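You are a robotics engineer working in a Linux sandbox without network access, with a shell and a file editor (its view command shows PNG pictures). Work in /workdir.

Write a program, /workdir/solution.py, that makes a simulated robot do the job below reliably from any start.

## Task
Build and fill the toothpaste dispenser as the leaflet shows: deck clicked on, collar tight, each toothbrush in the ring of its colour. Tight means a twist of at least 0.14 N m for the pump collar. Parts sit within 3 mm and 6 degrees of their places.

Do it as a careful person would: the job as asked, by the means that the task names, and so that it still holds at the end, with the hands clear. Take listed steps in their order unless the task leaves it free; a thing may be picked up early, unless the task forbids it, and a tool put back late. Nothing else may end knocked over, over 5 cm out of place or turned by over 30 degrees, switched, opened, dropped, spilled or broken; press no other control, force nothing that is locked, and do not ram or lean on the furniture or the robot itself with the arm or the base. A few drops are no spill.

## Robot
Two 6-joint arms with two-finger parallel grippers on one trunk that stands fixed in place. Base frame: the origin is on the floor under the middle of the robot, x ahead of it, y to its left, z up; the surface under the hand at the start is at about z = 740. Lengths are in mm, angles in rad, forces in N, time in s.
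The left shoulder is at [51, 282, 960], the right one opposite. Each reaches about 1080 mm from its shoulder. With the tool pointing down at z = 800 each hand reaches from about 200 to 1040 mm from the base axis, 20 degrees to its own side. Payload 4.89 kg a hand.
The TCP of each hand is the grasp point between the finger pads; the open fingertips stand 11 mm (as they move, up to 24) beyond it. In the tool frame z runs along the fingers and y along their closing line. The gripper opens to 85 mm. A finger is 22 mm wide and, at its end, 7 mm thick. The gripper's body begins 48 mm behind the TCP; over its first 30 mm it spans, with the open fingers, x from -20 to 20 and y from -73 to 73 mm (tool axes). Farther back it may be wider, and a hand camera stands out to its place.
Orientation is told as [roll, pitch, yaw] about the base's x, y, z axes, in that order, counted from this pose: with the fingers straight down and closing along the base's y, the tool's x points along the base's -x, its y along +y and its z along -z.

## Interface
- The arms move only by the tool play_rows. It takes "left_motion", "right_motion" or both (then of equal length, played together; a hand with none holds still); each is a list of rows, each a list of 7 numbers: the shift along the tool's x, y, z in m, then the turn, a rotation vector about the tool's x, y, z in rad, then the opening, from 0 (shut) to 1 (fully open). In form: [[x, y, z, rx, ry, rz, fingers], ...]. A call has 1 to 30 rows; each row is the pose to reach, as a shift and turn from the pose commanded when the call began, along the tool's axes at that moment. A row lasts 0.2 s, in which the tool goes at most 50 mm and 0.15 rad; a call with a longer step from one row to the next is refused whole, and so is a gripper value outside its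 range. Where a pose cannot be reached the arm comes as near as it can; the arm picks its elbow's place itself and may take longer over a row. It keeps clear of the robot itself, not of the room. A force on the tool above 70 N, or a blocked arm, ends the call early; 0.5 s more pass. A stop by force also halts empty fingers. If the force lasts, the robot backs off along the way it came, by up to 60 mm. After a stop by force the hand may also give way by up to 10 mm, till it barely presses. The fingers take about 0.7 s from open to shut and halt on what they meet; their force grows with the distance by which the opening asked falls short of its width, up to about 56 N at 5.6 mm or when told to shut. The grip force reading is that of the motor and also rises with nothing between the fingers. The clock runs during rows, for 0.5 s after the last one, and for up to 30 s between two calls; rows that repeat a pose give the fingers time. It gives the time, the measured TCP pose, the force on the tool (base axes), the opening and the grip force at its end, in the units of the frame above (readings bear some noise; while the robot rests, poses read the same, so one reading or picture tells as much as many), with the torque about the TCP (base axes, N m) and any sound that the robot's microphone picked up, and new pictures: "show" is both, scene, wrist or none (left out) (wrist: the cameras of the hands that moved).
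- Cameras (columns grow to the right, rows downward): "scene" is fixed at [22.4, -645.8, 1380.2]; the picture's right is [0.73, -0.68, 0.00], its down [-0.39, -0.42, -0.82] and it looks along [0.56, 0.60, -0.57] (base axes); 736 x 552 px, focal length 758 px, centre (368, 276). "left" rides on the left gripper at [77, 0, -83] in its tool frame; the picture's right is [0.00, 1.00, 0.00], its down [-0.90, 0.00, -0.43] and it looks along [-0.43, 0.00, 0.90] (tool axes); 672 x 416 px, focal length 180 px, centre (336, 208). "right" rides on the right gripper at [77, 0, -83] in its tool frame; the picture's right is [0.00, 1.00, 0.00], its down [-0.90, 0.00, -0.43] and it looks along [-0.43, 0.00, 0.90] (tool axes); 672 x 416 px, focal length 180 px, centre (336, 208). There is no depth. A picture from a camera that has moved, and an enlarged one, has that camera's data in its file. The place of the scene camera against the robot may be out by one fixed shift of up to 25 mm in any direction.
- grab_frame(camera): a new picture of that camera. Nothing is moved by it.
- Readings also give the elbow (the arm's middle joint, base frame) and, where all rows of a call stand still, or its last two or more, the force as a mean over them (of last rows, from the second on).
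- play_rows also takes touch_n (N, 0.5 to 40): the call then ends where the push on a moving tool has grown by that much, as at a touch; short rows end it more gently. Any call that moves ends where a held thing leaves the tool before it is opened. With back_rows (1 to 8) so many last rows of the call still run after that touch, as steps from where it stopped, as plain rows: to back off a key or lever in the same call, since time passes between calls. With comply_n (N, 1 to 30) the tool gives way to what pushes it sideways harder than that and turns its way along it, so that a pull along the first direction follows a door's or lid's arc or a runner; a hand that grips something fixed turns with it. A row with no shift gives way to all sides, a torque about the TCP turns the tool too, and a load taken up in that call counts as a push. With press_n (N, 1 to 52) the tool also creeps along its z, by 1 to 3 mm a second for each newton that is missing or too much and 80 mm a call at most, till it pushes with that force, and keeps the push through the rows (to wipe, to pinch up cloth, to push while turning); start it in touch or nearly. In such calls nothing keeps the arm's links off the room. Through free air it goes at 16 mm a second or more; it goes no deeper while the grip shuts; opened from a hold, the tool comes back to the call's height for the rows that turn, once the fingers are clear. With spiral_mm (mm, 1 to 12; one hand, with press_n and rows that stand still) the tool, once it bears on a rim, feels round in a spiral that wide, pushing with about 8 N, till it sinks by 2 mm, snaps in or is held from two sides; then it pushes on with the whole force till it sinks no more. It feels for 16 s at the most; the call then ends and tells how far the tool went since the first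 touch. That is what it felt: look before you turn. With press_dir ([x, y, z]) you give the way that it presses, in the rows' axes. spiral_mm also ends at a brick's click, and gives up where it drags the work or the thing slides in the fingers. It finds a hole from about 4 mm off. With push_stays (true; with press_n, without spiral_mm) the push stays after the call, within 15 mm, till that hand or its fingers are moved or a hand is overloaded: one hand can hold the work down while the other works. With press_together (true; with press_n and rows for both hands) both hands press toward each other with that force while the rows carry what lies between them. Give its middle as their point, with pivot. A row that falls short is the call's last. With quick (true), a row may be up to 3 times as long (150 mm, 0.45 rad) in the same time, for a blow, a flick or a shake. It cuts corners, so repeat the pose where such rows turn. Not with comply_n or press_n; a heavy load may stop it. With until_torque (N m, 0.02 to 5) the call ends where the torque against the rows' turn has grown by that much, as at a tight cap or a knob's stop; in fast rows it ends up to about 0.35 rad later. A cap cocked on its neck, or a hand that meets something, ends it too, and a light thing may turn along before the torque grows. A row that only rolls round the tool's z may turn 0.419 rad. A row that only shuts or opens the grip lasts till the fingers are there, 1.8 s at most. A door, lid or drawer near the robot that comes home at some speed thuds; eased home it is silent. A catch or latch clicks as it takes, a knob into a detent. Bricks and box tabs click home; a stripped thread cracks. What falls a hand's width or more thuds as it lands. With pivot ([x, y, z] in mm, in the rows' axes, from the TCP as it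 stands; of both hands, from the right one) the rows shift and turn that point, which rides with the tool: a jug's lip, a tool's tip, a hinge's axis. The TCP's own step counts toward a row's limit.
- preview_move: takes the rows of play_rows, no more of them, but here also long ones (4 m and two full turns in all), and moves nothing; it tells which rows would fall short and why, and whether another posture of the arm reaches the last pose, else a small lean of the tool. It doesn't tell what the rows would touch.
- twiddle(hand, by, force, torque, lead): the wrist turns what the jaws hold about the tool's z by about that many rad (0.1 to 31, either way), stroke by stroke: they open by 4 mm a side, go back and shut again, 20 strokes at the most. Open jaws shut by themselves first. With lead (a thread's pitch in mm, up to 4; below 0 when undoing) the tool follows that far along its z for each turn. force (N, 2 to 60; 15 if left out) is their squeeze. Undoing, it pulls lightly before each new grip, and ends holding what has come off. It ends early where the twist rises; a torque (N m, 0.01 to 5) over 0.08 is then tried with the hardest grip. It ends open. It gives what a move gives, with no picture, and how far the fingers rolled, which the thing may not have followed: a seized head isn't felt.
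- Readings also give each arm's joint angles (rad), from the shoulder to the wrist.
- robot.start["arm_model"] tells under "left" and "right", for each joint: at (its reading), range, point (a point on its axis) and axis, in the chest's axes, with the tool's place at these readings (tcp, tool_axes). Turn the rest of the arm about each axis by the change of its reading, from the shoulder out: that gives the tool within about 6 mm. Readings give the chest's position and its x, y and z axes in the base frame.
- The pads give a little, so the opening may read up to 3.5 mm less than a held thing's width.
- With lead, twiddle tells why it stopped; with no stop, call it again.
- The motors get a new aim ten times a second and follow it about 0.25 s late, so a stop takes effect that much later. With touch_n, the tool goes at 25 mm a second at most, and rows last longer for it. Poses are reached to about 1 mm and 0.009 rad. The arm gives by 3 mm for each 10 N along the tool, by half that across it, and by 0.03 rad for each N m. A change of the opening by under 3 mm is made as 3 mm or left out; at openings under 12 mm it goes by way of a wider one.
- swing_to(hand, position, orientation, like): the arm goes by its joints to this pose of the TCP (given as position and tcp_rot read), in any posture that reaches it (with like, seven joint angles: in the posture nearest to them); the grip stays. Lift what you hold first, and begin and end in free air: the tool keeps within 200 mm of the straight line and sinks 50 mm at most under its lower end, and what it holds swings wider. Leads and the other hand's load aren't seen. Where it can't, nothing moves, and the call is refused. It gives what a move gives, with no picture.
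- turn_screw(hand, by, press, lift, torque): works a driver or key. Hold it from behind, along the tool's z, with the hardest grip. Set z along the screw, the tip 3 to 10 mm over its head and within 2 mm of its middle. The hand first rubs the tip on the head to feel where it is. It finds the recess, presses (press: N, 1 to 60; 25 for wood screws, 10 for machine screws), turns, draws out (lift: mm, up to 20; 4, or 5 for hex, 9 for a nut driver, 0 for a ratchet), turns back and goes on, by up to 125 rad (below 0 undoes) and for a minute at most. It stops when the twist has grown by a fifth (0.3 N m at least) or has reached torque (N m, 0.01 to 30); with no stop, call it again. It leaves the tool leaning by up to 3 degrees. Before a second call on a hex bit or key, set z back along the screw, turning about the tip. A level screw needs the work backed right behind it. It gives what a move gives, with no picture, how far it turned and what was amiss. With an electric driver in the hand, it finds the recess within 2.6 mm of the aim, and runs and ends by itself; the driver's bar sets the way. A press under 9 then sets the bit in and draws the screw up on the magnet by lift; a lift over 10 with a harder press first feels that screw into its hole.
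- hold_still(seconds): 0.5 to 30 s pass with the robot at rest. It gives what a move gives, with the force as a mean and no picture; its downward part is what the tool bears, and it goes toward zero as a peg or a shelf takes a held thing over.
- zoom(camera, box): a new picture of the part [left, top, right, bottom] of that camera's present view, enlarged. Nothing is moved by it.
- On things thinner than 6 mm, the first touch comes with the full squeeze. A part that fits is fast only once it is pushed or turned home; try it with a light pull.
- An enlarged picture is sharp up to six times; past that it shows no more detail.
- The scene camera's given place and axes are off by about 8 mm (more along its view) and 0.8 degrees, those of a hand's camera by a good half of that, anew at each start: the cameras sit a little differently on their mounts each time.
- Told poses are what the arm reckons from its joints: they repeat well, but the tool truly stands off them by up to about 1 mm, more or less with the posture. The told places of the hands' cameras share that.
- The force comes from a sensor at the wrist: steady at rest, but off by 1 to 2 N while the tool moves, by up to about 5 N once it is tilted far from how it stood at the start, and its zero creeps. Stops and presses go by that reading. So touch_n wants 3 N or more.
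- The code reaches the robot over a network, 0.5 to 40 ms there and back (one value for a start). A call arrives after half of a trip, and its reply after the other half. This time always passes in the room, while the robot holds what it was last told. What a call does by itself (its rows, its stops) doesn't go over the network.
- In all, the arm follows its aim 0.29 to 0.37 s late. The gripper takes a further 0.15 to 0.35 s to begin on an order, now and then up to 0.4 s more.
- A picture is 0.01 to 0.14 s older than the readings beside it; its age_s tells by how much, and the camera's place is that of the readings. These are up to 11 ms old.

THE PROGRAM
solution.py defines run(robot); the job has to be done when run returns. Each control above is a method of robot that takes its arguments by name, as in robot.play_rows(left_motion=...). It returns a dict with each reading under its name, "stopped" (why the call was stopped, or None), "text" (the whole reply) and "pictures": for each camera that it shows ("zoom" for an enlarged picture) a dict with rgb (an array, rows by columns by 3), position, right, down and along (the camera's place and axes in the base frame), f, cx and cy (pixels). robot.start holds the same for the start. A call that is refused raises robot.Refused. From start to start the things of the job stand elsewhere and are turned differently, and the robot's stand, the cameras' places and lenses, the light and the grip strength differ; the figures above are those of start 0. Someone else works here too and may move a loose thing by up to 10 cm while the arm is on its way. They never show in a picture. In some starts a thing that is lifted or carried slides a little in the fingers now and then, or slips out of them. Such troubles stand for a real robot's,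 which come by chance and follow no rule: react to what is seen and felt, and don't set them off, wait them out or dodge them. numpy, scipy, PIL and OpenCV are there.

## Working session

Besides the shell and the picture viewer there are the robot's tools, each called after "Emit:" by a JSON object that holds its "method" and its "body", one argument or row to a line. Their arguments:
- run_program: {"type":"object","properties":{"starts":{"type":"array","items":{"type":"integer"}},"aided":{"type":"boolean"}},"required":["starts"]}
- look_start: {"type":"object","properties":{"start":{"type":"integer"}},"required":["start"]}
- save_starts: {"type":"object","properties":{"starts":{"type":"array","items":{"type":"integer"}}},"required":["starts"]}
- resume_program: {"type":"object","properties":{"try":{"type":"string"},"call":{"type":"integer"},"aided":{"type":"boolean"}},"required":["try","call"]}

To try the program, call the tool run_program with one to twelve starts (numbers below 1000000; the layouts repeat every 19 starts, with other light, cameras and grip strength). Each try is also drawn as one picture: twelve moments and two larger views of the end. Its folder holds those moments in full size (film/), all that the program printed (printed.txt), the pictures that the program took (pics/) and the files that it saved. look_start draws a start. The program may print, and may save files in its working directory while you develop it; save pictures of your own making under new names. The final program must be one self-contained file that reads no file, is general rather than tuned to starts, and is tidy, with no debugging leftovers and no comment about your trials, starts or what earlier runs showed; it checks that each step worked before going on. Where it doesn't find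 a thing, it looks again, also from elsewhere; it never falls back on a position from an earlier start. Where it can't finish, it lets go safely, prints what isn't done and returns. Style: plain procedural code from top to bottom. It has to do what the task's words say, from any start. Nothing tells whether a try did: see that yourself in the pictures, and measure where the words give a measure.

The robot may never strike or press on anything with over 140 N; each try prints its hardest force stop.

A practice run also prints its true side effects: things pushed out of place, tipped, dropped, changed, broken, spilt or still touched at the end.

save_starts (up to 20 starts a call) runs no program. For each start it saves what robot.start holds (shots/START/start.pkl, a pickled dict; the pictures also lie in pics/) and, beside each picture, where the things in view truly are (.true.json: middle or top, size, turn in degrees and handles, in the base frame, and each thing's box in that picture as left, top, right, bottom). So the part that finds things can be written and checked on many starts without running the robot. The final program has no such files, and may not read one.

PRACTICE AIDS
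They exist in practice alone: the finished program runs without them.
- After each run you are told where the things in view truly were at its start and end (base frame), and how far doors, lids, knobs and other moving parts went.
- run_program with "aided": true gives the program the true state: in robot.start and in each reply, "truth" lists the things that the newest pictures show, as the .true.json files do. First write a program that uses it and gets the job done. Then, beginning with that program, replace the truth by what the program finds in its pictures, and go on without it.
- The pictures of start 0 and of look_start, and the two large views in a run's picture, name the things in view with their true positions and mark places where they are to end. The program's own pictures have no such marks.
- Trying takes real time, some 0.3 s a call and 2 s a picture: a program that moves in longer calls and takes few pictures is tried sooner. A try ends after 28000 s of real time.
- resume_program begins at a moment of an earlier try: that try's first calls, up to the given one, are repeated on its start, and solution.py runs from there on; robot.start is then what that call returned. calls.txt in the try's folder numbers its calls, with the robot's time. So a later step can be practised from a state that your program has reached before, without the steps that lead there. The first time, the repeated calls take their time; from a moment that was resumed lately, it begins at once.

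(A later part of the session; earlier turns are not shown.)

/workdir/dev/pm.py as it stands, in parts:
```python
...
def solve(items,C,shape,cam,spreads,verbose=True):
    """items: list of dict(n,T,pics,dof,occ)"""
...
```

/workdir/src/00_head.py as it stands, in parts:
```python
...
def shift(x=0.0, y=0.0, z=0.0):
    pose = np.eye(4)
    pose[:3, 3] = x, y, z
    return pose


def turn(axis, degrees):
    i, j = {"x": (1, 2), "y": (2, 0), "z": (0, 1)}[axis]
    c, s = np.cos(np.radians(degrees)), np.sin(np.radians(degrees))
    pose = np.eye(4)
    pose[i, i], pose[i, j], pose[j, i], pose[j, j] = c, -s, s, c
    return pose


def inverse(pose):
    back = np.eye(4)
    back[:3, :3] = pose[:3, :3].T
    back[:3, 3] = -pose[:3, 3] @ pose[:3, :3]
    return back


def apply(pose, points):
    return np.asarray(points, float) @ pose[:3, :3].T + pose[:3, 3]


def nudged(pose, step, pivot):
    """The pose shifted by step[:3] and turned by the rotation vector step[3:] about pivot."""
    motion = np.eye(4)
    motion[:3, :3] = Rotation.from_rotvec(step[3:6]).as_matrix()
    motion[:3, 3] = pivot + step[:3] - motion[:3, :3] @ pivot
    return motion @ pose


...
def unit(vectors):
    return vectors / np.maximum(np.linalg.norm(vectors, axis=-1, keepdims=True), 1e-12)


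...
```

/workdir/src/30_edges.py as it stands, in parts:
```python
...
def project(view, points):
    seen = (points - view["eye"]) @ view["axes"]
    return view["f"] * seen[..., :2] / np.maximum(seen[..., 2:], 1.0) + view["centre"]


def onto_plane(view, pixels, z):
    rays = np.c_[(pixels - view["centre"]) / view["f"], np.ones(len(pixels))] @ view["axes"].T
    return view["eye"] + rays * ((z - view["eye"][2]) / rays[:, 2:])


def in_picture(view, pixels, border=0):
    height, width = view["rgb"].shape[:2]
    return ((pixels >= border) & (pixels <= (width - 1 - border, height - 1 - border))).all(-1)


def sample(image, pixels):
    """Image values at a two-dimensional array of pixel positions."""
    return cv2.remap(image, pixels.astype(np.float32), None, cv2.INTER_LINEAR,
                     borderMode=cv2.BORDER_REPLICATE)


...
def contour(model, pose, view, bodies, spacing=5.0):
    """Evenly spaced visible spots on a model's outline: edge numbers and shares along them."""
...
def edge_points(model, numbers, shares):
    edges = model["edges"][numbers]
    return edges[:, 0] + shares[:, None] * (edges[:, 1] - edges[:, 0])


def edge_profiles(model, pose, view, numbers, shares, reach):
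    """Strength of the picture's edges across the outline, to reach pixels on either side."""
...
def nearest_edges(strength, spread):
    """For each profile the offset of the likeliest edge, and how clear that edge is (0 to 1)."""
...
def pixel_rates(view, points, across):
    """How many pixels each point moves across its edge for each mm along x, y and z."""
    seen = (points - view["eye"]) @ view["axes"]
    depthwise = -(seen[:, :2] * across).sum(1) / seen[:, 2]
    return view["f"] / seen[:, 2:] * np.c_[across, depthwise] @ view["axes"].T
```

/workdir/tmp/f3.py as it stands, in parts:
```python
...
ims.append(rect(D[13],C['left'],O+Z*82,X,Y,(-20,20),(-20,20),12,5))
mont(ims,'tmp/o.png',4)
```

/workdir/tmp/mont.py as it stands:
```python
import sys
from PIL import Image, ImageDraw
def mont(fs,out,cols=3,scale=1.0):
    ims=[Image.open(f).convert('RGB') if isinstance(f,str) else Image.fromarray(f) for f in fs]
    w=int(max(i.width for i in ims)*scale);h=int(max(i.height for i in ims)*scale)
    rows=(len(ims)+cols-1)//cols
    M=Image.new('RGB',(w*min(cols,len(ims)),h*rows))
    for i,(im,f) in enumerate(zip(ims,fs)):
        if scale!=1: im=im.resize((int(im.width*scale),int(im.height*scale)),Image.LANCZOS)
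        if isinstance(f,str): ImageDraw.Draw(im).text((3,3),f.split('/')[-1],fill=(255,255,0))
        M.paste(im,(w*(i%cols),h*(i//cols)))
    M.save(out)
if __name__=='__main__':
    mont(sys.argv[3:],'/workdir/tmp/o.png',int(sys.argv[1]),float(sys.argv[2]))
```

View /workdir/tmp/o_a.png

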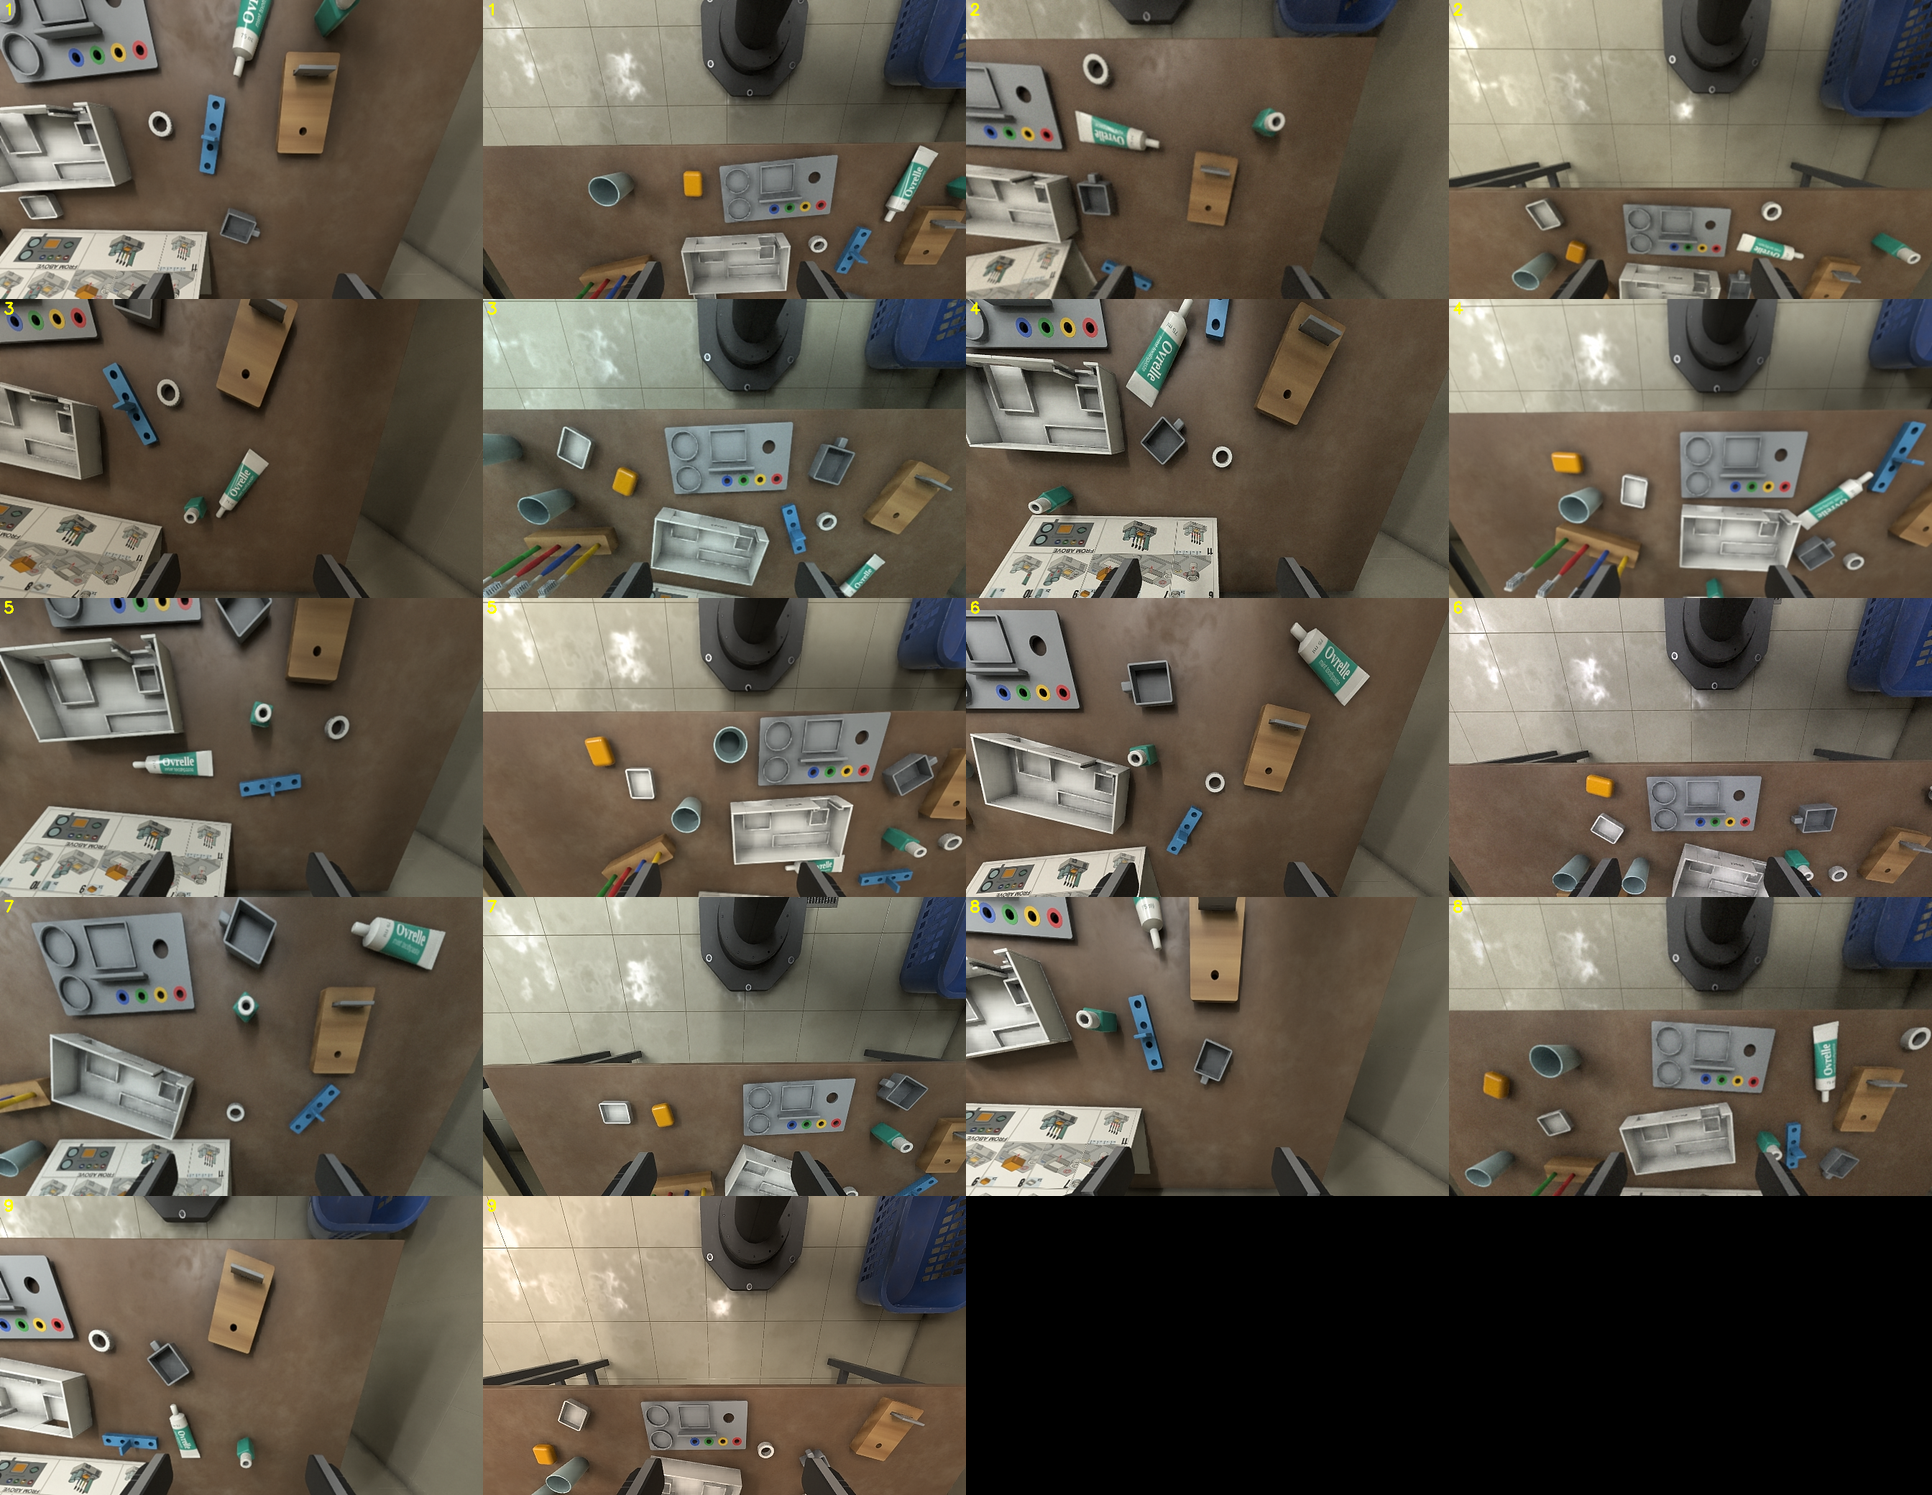

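```bash
cd /workdir && python3 - <<'E'
import pickle
D=pickle.load(open('runs/009_start3/data.pkl','rb'))
p=D[4]
print({k:v for k,v in p.items() if k!='rgb'})
s=pickle.load(open('shots/3/start.pkl','rb'))
print({k:v for k,v in s.items() if k not in('pictures','arm_model','text')})
print({k:v for k,v in s['pictures']['left'].items() if k!='rgb'})
E
cat >> src/30_edges.py <<'E'

def edge_matches(model, pose, view, bodies, spread):
    """Outline points, the ways across their edges, the picture's edges along those ways, and weights."""
    numbers, shares = contour(model, pose, view, bodies)
    if len(numbers) < 8:
        return np.zeros((0, 3)), np.zeros((0, 3)), np.zeros(0), np.zeros(0)
    scale = view["f"] / max((apply(pose, model["middle"]) - view["eye"]) @ view["axes"][:, 2], 60)
    spread = np.clip(spread * scale, 1.2, 40)
    points, _, across, strength = edge_profiles(model, pose, view, numbers, shares, int(2.5 * spread) + 2)
    offsets, clarity = nearest_edges(strength, spread)
    rates = pixel_rates(view, points, across)
    weights = clarity / (1 + (offsets / (0.7 * spread)) ** 2) ** 2
    return points, unit(rates), offsets / np.linalg.norm(rates, axis=1), weights


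def fit(model, pose, views, bodies, slack, spreads=(2.5, 1.5, 0.8, 0.4, 0.25, 0.25), frame=None):
    """Moves a model onto the edges in the views. Gives its pose and how much of its outline was found.

    slack tells how far it may plausibly shift along and turn about the axes of frame.
    """
    frame = shift(*apply(pose, model["middle"])) if frame is None else frame
    local, total, stiffness = inverse(frame) @ pose, np.zeros(6), np.diag(0.25 / np.square(slack))
    for spread in spreads:
        matches = [edge_matches(model, pose, view, bodies, spread) for view in views]
        points, ways, gaps, weights = map(np.concatenate, zip(*matches))
        if len(points) < 15:
            return pose, 0.0
        ways = ways @ frame[:3, :3]
        rates = np.c_[ways, np.cross(apply(inverse(frame), points), ways)]
        step = np.linalg.solve(rates.T * weights @ rates + stiffness, rates.T @ (weights * gaps) - stiffness @ total)
        total += step
        local = nudged(local, step, np.zeros(3))
        pose = frame @ local
    return pose, weights.mean()

E
cat > src/40_camera.py <<'E'

# ---------------------------------------------------------------- the wrist cameras

RING_HUES = ((0, 16), (46, 14), (128, 28), (224, 22))


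def camera_pose(picture):
    pose = shift(*picture["position"])
    pose[:3, :3] = Rotation.from_matrix(np.c_[picture["right"], picture["down"], picture["along"]]).as_matrix()
    return pose


def mounted(view, mount):
    """The view with its told place corrected by the camera's error on its mount."""
    camera = view["told"] @ mount
    return {**view, "eye": camera[:3, 3], "axes": camera[:3, :3]}


def view_of(picture, mount, bodies):
    return mounted({"rgb": cv2.GaussianBlur(picture["rgb"].astype(np.float32), (0, 0), 0.7),
                    "told": camera_pose(picture), "f": picture["f"], "bodies": bodies,
                    "centre": np.array([picture["cx"], picture["cy"]]) - 0.5}, mount)


def ring_centres(view):
    """The middles of the four coloured rings of the deck as it lies on the table, or None."""
    hue, saturation, _ = cv2.split(cv2.cvtColor(view["rgb"] / 255, cv2.COLOR_RGB2HSV))
    discs = []
    for wanted, band in RING_HUES:
        mask = (np.abs((hue - wanted + 180) % 360 - 180) < band) & (saturation > 0.38)
        discs.append([])
        for outline in cv2.findContours(mask.astype(np.uint8), cv2.RETR_LIST, cv2.CHAIN_APPROX_NONE)[0]:
            if len(outline) > 20:
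                flat = onto_plane(view, outline[:, 0], TABLE + DECK_TOP)[:, :2].astype(np.float32)
                centre, radius = cv2.minEnclosingCircle(flat)
                if 9 < radius < 14 and cv2.contourArea(flat) > 2.4 * radius ** 2:
                    discs[-1].append((*centre, TABLE + DECK_TOP))
    for row in itertools.product(*discs):
        steps = np.diff(row, axis=0)
        if np.abs(steps - steps.mean(0)).max() < 2.5 and abs(np.linalg.norm(steps.mean(0)) - 34) < 5:
            return np.array(row)
    return None


def deck_pose(rings):
    along = rings[-1] - rings[0]
    return (shift(*rings.mean(0)) @ turn("z", np.degrees(np.arctan2(along[1], along[0])))
            @ shift(-np.mean(list(RING_X.values())), -RING_Y, -DECK_TOP))


def solve_mount(views):
    """How a camera sits on its mount, from several views of the deck. Gives that and the deck's pose, or None."""
    found = [(view, rings) for view in views if (rings := ring_centres(view)) is not None]
    if len(found) < 3:
        return None
    origin, rough = np.zeros(3), deck_pose(found[-1][1])
    spots = [(x, RING_Y, DECK_TOP) for x in RING_X.values()]

    def unpack(values):
        return nudged(np.eye(4), values, origin), rough @ shift(*values[6:8]) @ turn("z", values[8])

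    def misses(values):
        mount, deck = unpack(values)
        seen = [onto_plane(mounted(view, mount), project(view, rings), TABLE + DECK_TOP) for view, rings in found]
        return np.r_[(seen - apply(deck, spots)).ravel(), values[:3] / 40, values[3:6] * 30]

    mount, deck = unpack(least_squares(misses, np.zeros(9), x_scale="jac").x)
    stiffness = np.diag(0.25 / np.square([9, 9, 9, 0.1, 0.1, 0.1, 9, 9, 1, 0.003, 0.003, 0.1]))
    for spread in (1.2, 0.8, 0.6, 0.4, 0.4):
        rates, gaps, weights = [], [], []
        for view in views:
            view = mounted(view, mount)
            points, ways, gap, weight = edge_matches(MODELS["deck"], deck, view, [], spread)
            rates.append(np.c_[-ways @ view["axes"], -np.cross(points - view["eye"], ways) @ view["axes"],
                               ways, np.cross(points - deck[:3, 3], ways)])
            gaps.append(gap)
            weights.append(weight)
        agreement = min(weight.sum() / max(len(weight), 1) for weight in weights)
        rates, gaps, weights = map(np.concatenate, (rates, gaps, weights))
        step = np.linalg.solve(rates.T * weights @ rates + stiffness, rates.T @ (weights * gaps))
        mount, deck = mount @ nudged(np.eye(4), step, origin), nudged(deck, step[6:], deck[:3, 3])
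    print("agreement", agreement, weights.mean())  # DEBUG
    return (mount, deck) if agreement > 0.2 else None

E
cat > dev/all.py <<'E'
import glob,sys,pickle,time
for f in sorted(glob.glob('/workdir/src/*.py')): exec(compile(open(f).read(),f,'exec'))
sys.path.insert(0,'/workdir/tmp')
from mont import mont
np.set_printoptions(precision=2,suppress=True,linewidth=200)
def draw(v,bodies,others=()):
    im=(255*(np.clip(v['rgb'],0,255)/255)**.8).astype(np.uint8)
    for i,(m,T) in enumerate(bodies):
        n,s=contour(m,T,v,bodies[:i]+bodies[i+1:]+list(others))
        for u in project(v,apply(T,edge_points(m,n,s))): im[int(round(u[1])):int(round(u[1]))+1,int(round(u[0]))]=(255,0,255)
    return im
def six(T): return np.r_[T[:3,3],Rotation.from_matrix(T[:3,:3]).as_euler('xyz',degrees=True)]
E
cat > tmp/c1.py <<'E'
exec(open('/workdir/dev/all.py').read())
out={}
for s in range(10):
    D=pickle.load(open(f'runs/009_start{s}/data.pkl','rb'))
    tr=[t for t in pickle.load(open(f'runs/009_start{s}/truth.pkl','rb')) if t['name']=='top deck']
    print(s,[(t['centre'],t['yaw']) for t in tr],[ring_centres(view_of(p,np.eye(4),[])) is not None for p in D if p['tag']=='survey'])
    for h in HANDS:
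        t=time.time()
        V=[view_of(p,np.eye(4),[]) for p in D if p['tag']=='top deck' and p['hand']==h]
        r=solve_mount(V)
        print('  ',h,''.join('01'[ring_centres(v) is not None] for v in V),r and (six(r[0]),six(r[1])),round(time.time()-t,1))
        if r: out[s,h]=r[0]
pickle.dump(out,open('dev/cal009.pkl','wb'))
E
python3 tmp/c1.py
```

```text
{'position': array([ 388.6,  -47.5, 1075. ]), 'right': array([7.060e-01, 7.082e-01, 6.000e-04]), 'down': array([ 0.6401, -0.6384,  0.4275]), 'along': array([ 0.3031, -0.3014, -0.904 ]), 'f': 413.1, 'cx': 328.0, 'cy': 328.7, 'age_s': 0.127, 'tag': 'top deck', 'hand': 'left', 'tool': array([[-7.08091554e-01,  7.06120276e-01, -7.12042849e-04,
         4.43200000e+02],
       [ 7.06114262e-01,  7.08089088e-01,  3.53453344e-03,
        -1.01400000e+02],
       [ 2.99999550e-03,  1.99998967e-03, -9.99993500e-01,
         9.90400000e+02],
       [ 0.00000000e+00,  0.00000000e+00,  0.00000000e+00,
         1.00000000e+00]]), 'width': 85.3, 'q': [0.73, 0.387, 0.0, 1.496, 1.881, 1.573, -0.056]}
{'stopped': None, 't': 0.0, 'left_position': [591.0, 79.5, 1044.1], 'left_tcp_rot': [0.0, 0.002, 0.002], 'left_contact_force': [0.0, 0.0, 0.0], 'left_moment': [0.0, 0.0, 0.0], 'left_gripper_width': 85.3, 'left_gripper_force': 0.0, 'left_joint angles': [0.356, 0.316, 0.0, 1.454, 1.77, 1.571, 0.356], 'left_elbow': [182.0, 366.8, 1363.9], 'right_position': [587.5, -441.0, 1040.0], 'right_tcp_rot': [0.0, 0.0, -0.002], 'right_contact_force': [0.0, 0.0, 0.0], 'right_moment': [0.0, 0.0, 0.0], 'right_gripper_width': 85.3, 'right_gripper_force': 0.0, 'right_joint angles': [-0.297, 0.075, 0.0, 1.758, 1.833, 1.571, -0.295], 'right_elbow': [93.0, -423.1, 1384.0], 'chest position': [-0.3, 0.0, 959.9], 'chest axes': [[1.0, 0.0, 0.0], [0.0, 1.0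, 0.0], [0.0, 0.0, 1.0]]}
{'position': array([ 513.9,   79.6, 1128.4]), 'right': array([-0.0014,  1.    , -0.0011]), 'down': array([0.9034, 0.0018, 0.4289]), 'along': array([ 4.289e-01, -3.000e-04, -9.034e-01]), 'f': 179.7, 'cx': 336.0, 'cy': 208.0, 'age_s': 0.126}
0 [([395.0, -3.0, 756.0], -88.0)] [False, True, True, False, False, True]
agreement 0.5613241771396063 0.6134919490137616
   left 0111111 (array([ 3.02,  1.7 ,  5.58,  0.22, -0.19,  0.13]), array([395.08,  -2.69, 741.02,   0.15,   0.05, -87.85])) 0.5
agreement 0.5340017030356068 0.6292591607696857
   right 1111101 (array([-2.11,  1.03,  1.95,  0.44,  0.12, -0.25]), array([395.79,  -3.25, 739.93,   0.2 ,   0.02, -87.84])) 0.3
1 [([503.0, -13.0, 756.0], -85.0)] [True, True, True, True, False, True]
agreement 0.43034996095749456 0.5854279437700165
   left 0111111 (array([-6.13, -4.4 , 16.52, -0.19, -0.12, -0.16]), array([502.43, -12.1 , 739.56,   0.13,   0.01, -84.81])) 0.3
agreement 0.5709434030721473 0.6428282096586998
   right 1111101 (array([-2.74, -1.24, -4.31,  0.3 , -0.38,  0.26]), array([503.79, -13.25, 740.07,   0.22,  -0.  , -84.85])) 0.3
2 [([606.0, -143.0, 756.0], -93.0)] [True, True, True, True, True, True]
agreement 0.4692195779637318 0.5235065169700382
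   left 0111111 (array([ 0.19, -2.33,  7.26, -0.22, -0.18, -0.1 ]), array([ 605.26, -141.54,  740.81,    0.16,    0.08,  -92.63])) 0.4
agreement 0.4605864755933829 0.5294141949118567
   right 1111101 (array([6.54, 1.54, 3.62, 0.05, 0.17, 0.33]), array([ 605.9 , -143.56,  740.57,    0.08,    0.11,  -92.84])) 0.5
3 [([449.0, -107.0, 756.0], -88.0)] [True, True, True, True, True, True]
agreement 0.5606230658720877 0.6023442829040884
   left 0111111 (array([-3.31,  2.62, -4.57,  0.08, -0.27, -0.26]), array([ 448.24, -106.9 ,  741.05,    0.09,    0.08,  -87.7 ])) 0.5
agreement 0.5301354241949482 0.6186287805714388
   right 1111101 (array([ 0.08, -0.58,  4.61,  0.04,  0.16, -0.01]), array([ 450.1 , -107.18,  739.5 ,    0.11,   -0.05,  -87.74])) 0.4
4 [([458.0, -26.0, 756.0], -90.0)] [True, True, True, False, False, True]
agreement 0.613265218636213 0.6481175704145022
   left 0111111 (array([-1.53, -0.03, -2.51, -0.07,  0.38,  0.22]), array([458.21, -26.03, 741.  ,   0.24,  -0.03, -89.95])) 0.5
agreement 0.5050857235204335 0.573042391446486
   right 1111101 (array([-0.05, -1.91,  5.42,  0.06, -0.51,  0.08]), array([458.06, -26.64, 740.56,   0.3 ,  -0.01, -90.04])) 0.4
5 [([430.0, 65.0, 756.0], -88.0)] [False, True, True, False, False, True]
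agreement 0.5368396809548084 0.5844204430572694
   left 0111111 (array([ 1.17,  3.23, -5.74,  0.04, -0.29, -0.26]), array([430.5 ,  64.88, 741.35,   0.23,  -0.04, -87.84])) 0.3
agreement 0.501365599001509 0.6198853535599664
   right 1111101 (array([-2.83, -3.15, -1.74, -0.21,  0.15,  0.13]), array([429.73,  64.88, 740.4 ,   0.28,  -0.08, -87.74])) 0.3
6 [([547.0, -94.0, 756.0], -90.0)] [True, True, True, True, True, True]
agreement 0.5680388262349175 0.6455937420222105
   left 0111111 (array([-2.23, -0.56,  6.4 ,  0.14,  0.02,  0.24]), array([547.34, -93.81, 741.63,   0.31,  -0.03, -90.14])) 0.4
agreement 0.5475821501992878 0.6249040992937198
   right 1111101 (array([-0.81,  0.91,  4.78, -0.21, -0.06,  0.31]), array([547.61, -94.05, 739.85,   0.18,  -0.03, -89.97])) 0.4
7 [([556.0, 39.0, 756.0], -87.0)] [True, True, True, False, False, True]
agreement 0.49856772601647725 0.5648456767055533
   left 0111111 (array([-2.43,  1.05, -0.02, -0.48, -0.41, -0.14]), array([556.9 ,  39.9 , 741.55,   0.33,   0.02, -87.22])) 0.3
agreement 0.6191976324353322 0.6640039530748568
   right 1111101 (array([ 0.11,  3.03, -2.99,  0.1 ,  0.07,  0.51]), array([555.62,  39.15, 740.16,   0.25,   0.07, -87.11])) 0.4
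8 [([449.0, -80.0, 756.0], -93.0)] [False, True, True, True, True, True]
agreement 0.45879648254941746 0.5821617430367554
   left 0111111 (array([ 3.37,  7.85, -0.47, -0.18, -0.21, -0.49]), array([449.49, -78.69, 741.8 ,   0.24,   0.08, -93.19])) 0.4
agreement 0.507113179443115 0.6007319711208835
   right 1111101 (array([-0.92,  1.17, -8.7 , -0.02,  0.09, -0.08]), array([449.93, -79.04, 740.57,   0.2 ,   0.08, -93.45])) 0.4
9 [([601.0, -192.0, 756.0], -90.0)] [False, True, True, True, True, True]
agreement 0.5789799333946799 0.6471636838339826
   left 0111111 (array([ 0.46,  0.15, -4.51, -0.23,  0.15, -0.3 ]), array([ 600.17, -192.3 ,  741.04,    0.17,    0.08,  -89.62])) 0.3
agreement 0.5735212670203143 0.6421072682290008
   right 1111101 (array([-5.29, -1.39,  0.77,  0.  ,  0.05,  0.21]), array([ 601.9 , -192.43,  740.08,    0.26,   -0.04,  -89.55])) 0.3
```

```bash
cd /workdir && cat > tmp/r3.py <<'E'
exec(open('/workdir/dev/all.py').read())
C=pickle.load(open('dev/cal009.pkl','rb'))
ims=[]
for s in (2,5,9):
    D=pickle.load(open(f'runs/009_start{s}/data.pkl','rb'))
    print(s,[t for t in pickle.load(open(f'runs/009_start{s}/truth.pkl','rb')) if 'leaf' in t['name'] or 'case' in t['name'] or 'block' in t['name']])
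    V=[view_of(p,C[s,p['hand']],[]) for p in D if p['tag']=='survey']
    X,Y=np.meshgrid(np.arange(1400,200,-2.),np.arange(900,-1100,-2.),indexing='ij')
    P=np.stack([X,Y,0*X+740],-1)
    for k in (0,4):
        uv=project(V[k],P);im=(sample(V[k]['rgb'],uv)*in_picture(V[k],uv)[...,None]);im=(255*(im/255)**.7).astype(np.uint8)
        im[::50,::2]=255;im[::2,::50]=255
        for i in range(0,600,100): cv2.putText(im,str(1400-2*i),(0,i+12),0,.45,(255,255,0))
        for i in range(50,1000,100): cv2.putText(im,str(900-2*i),(i,12),0,.45,(255,255,0))
        ims.append(im)
mont(ims,'tmp/o.png',2,.9)
E
python3 tmp/r3.py; grep -h -A12 leaflet shots/*/pics/*.true.json | tr -d ' \n' | head -c 600
```

```text
2 [{'name': 'dispenser case', 'centre': [777.0, -165.0, 771.0], 'size': [236.0, 126.0, 62.0], 'yaw': -97.0, 'tilt': 0, 'foot_top_z': [740.0, 802.0]}]
5 [{'name': 'dispenser case', 'centre': [593.0, 14.0, 771.0], 'size': [236.0, 126.0, 62.0], 'yaw': -86.0, 'tilt': 0, 'foot_top_z': [740.0, 802.0]}]
9 [{'name': 'dispenser case', 'centre': [773.0, -212.0, 771.0], 'size': [236.0, 126.0, 62.0], 'yaw': 79.0, 'tilt': 0, 'foot_top_z': [740.0, 802.0]}]
```

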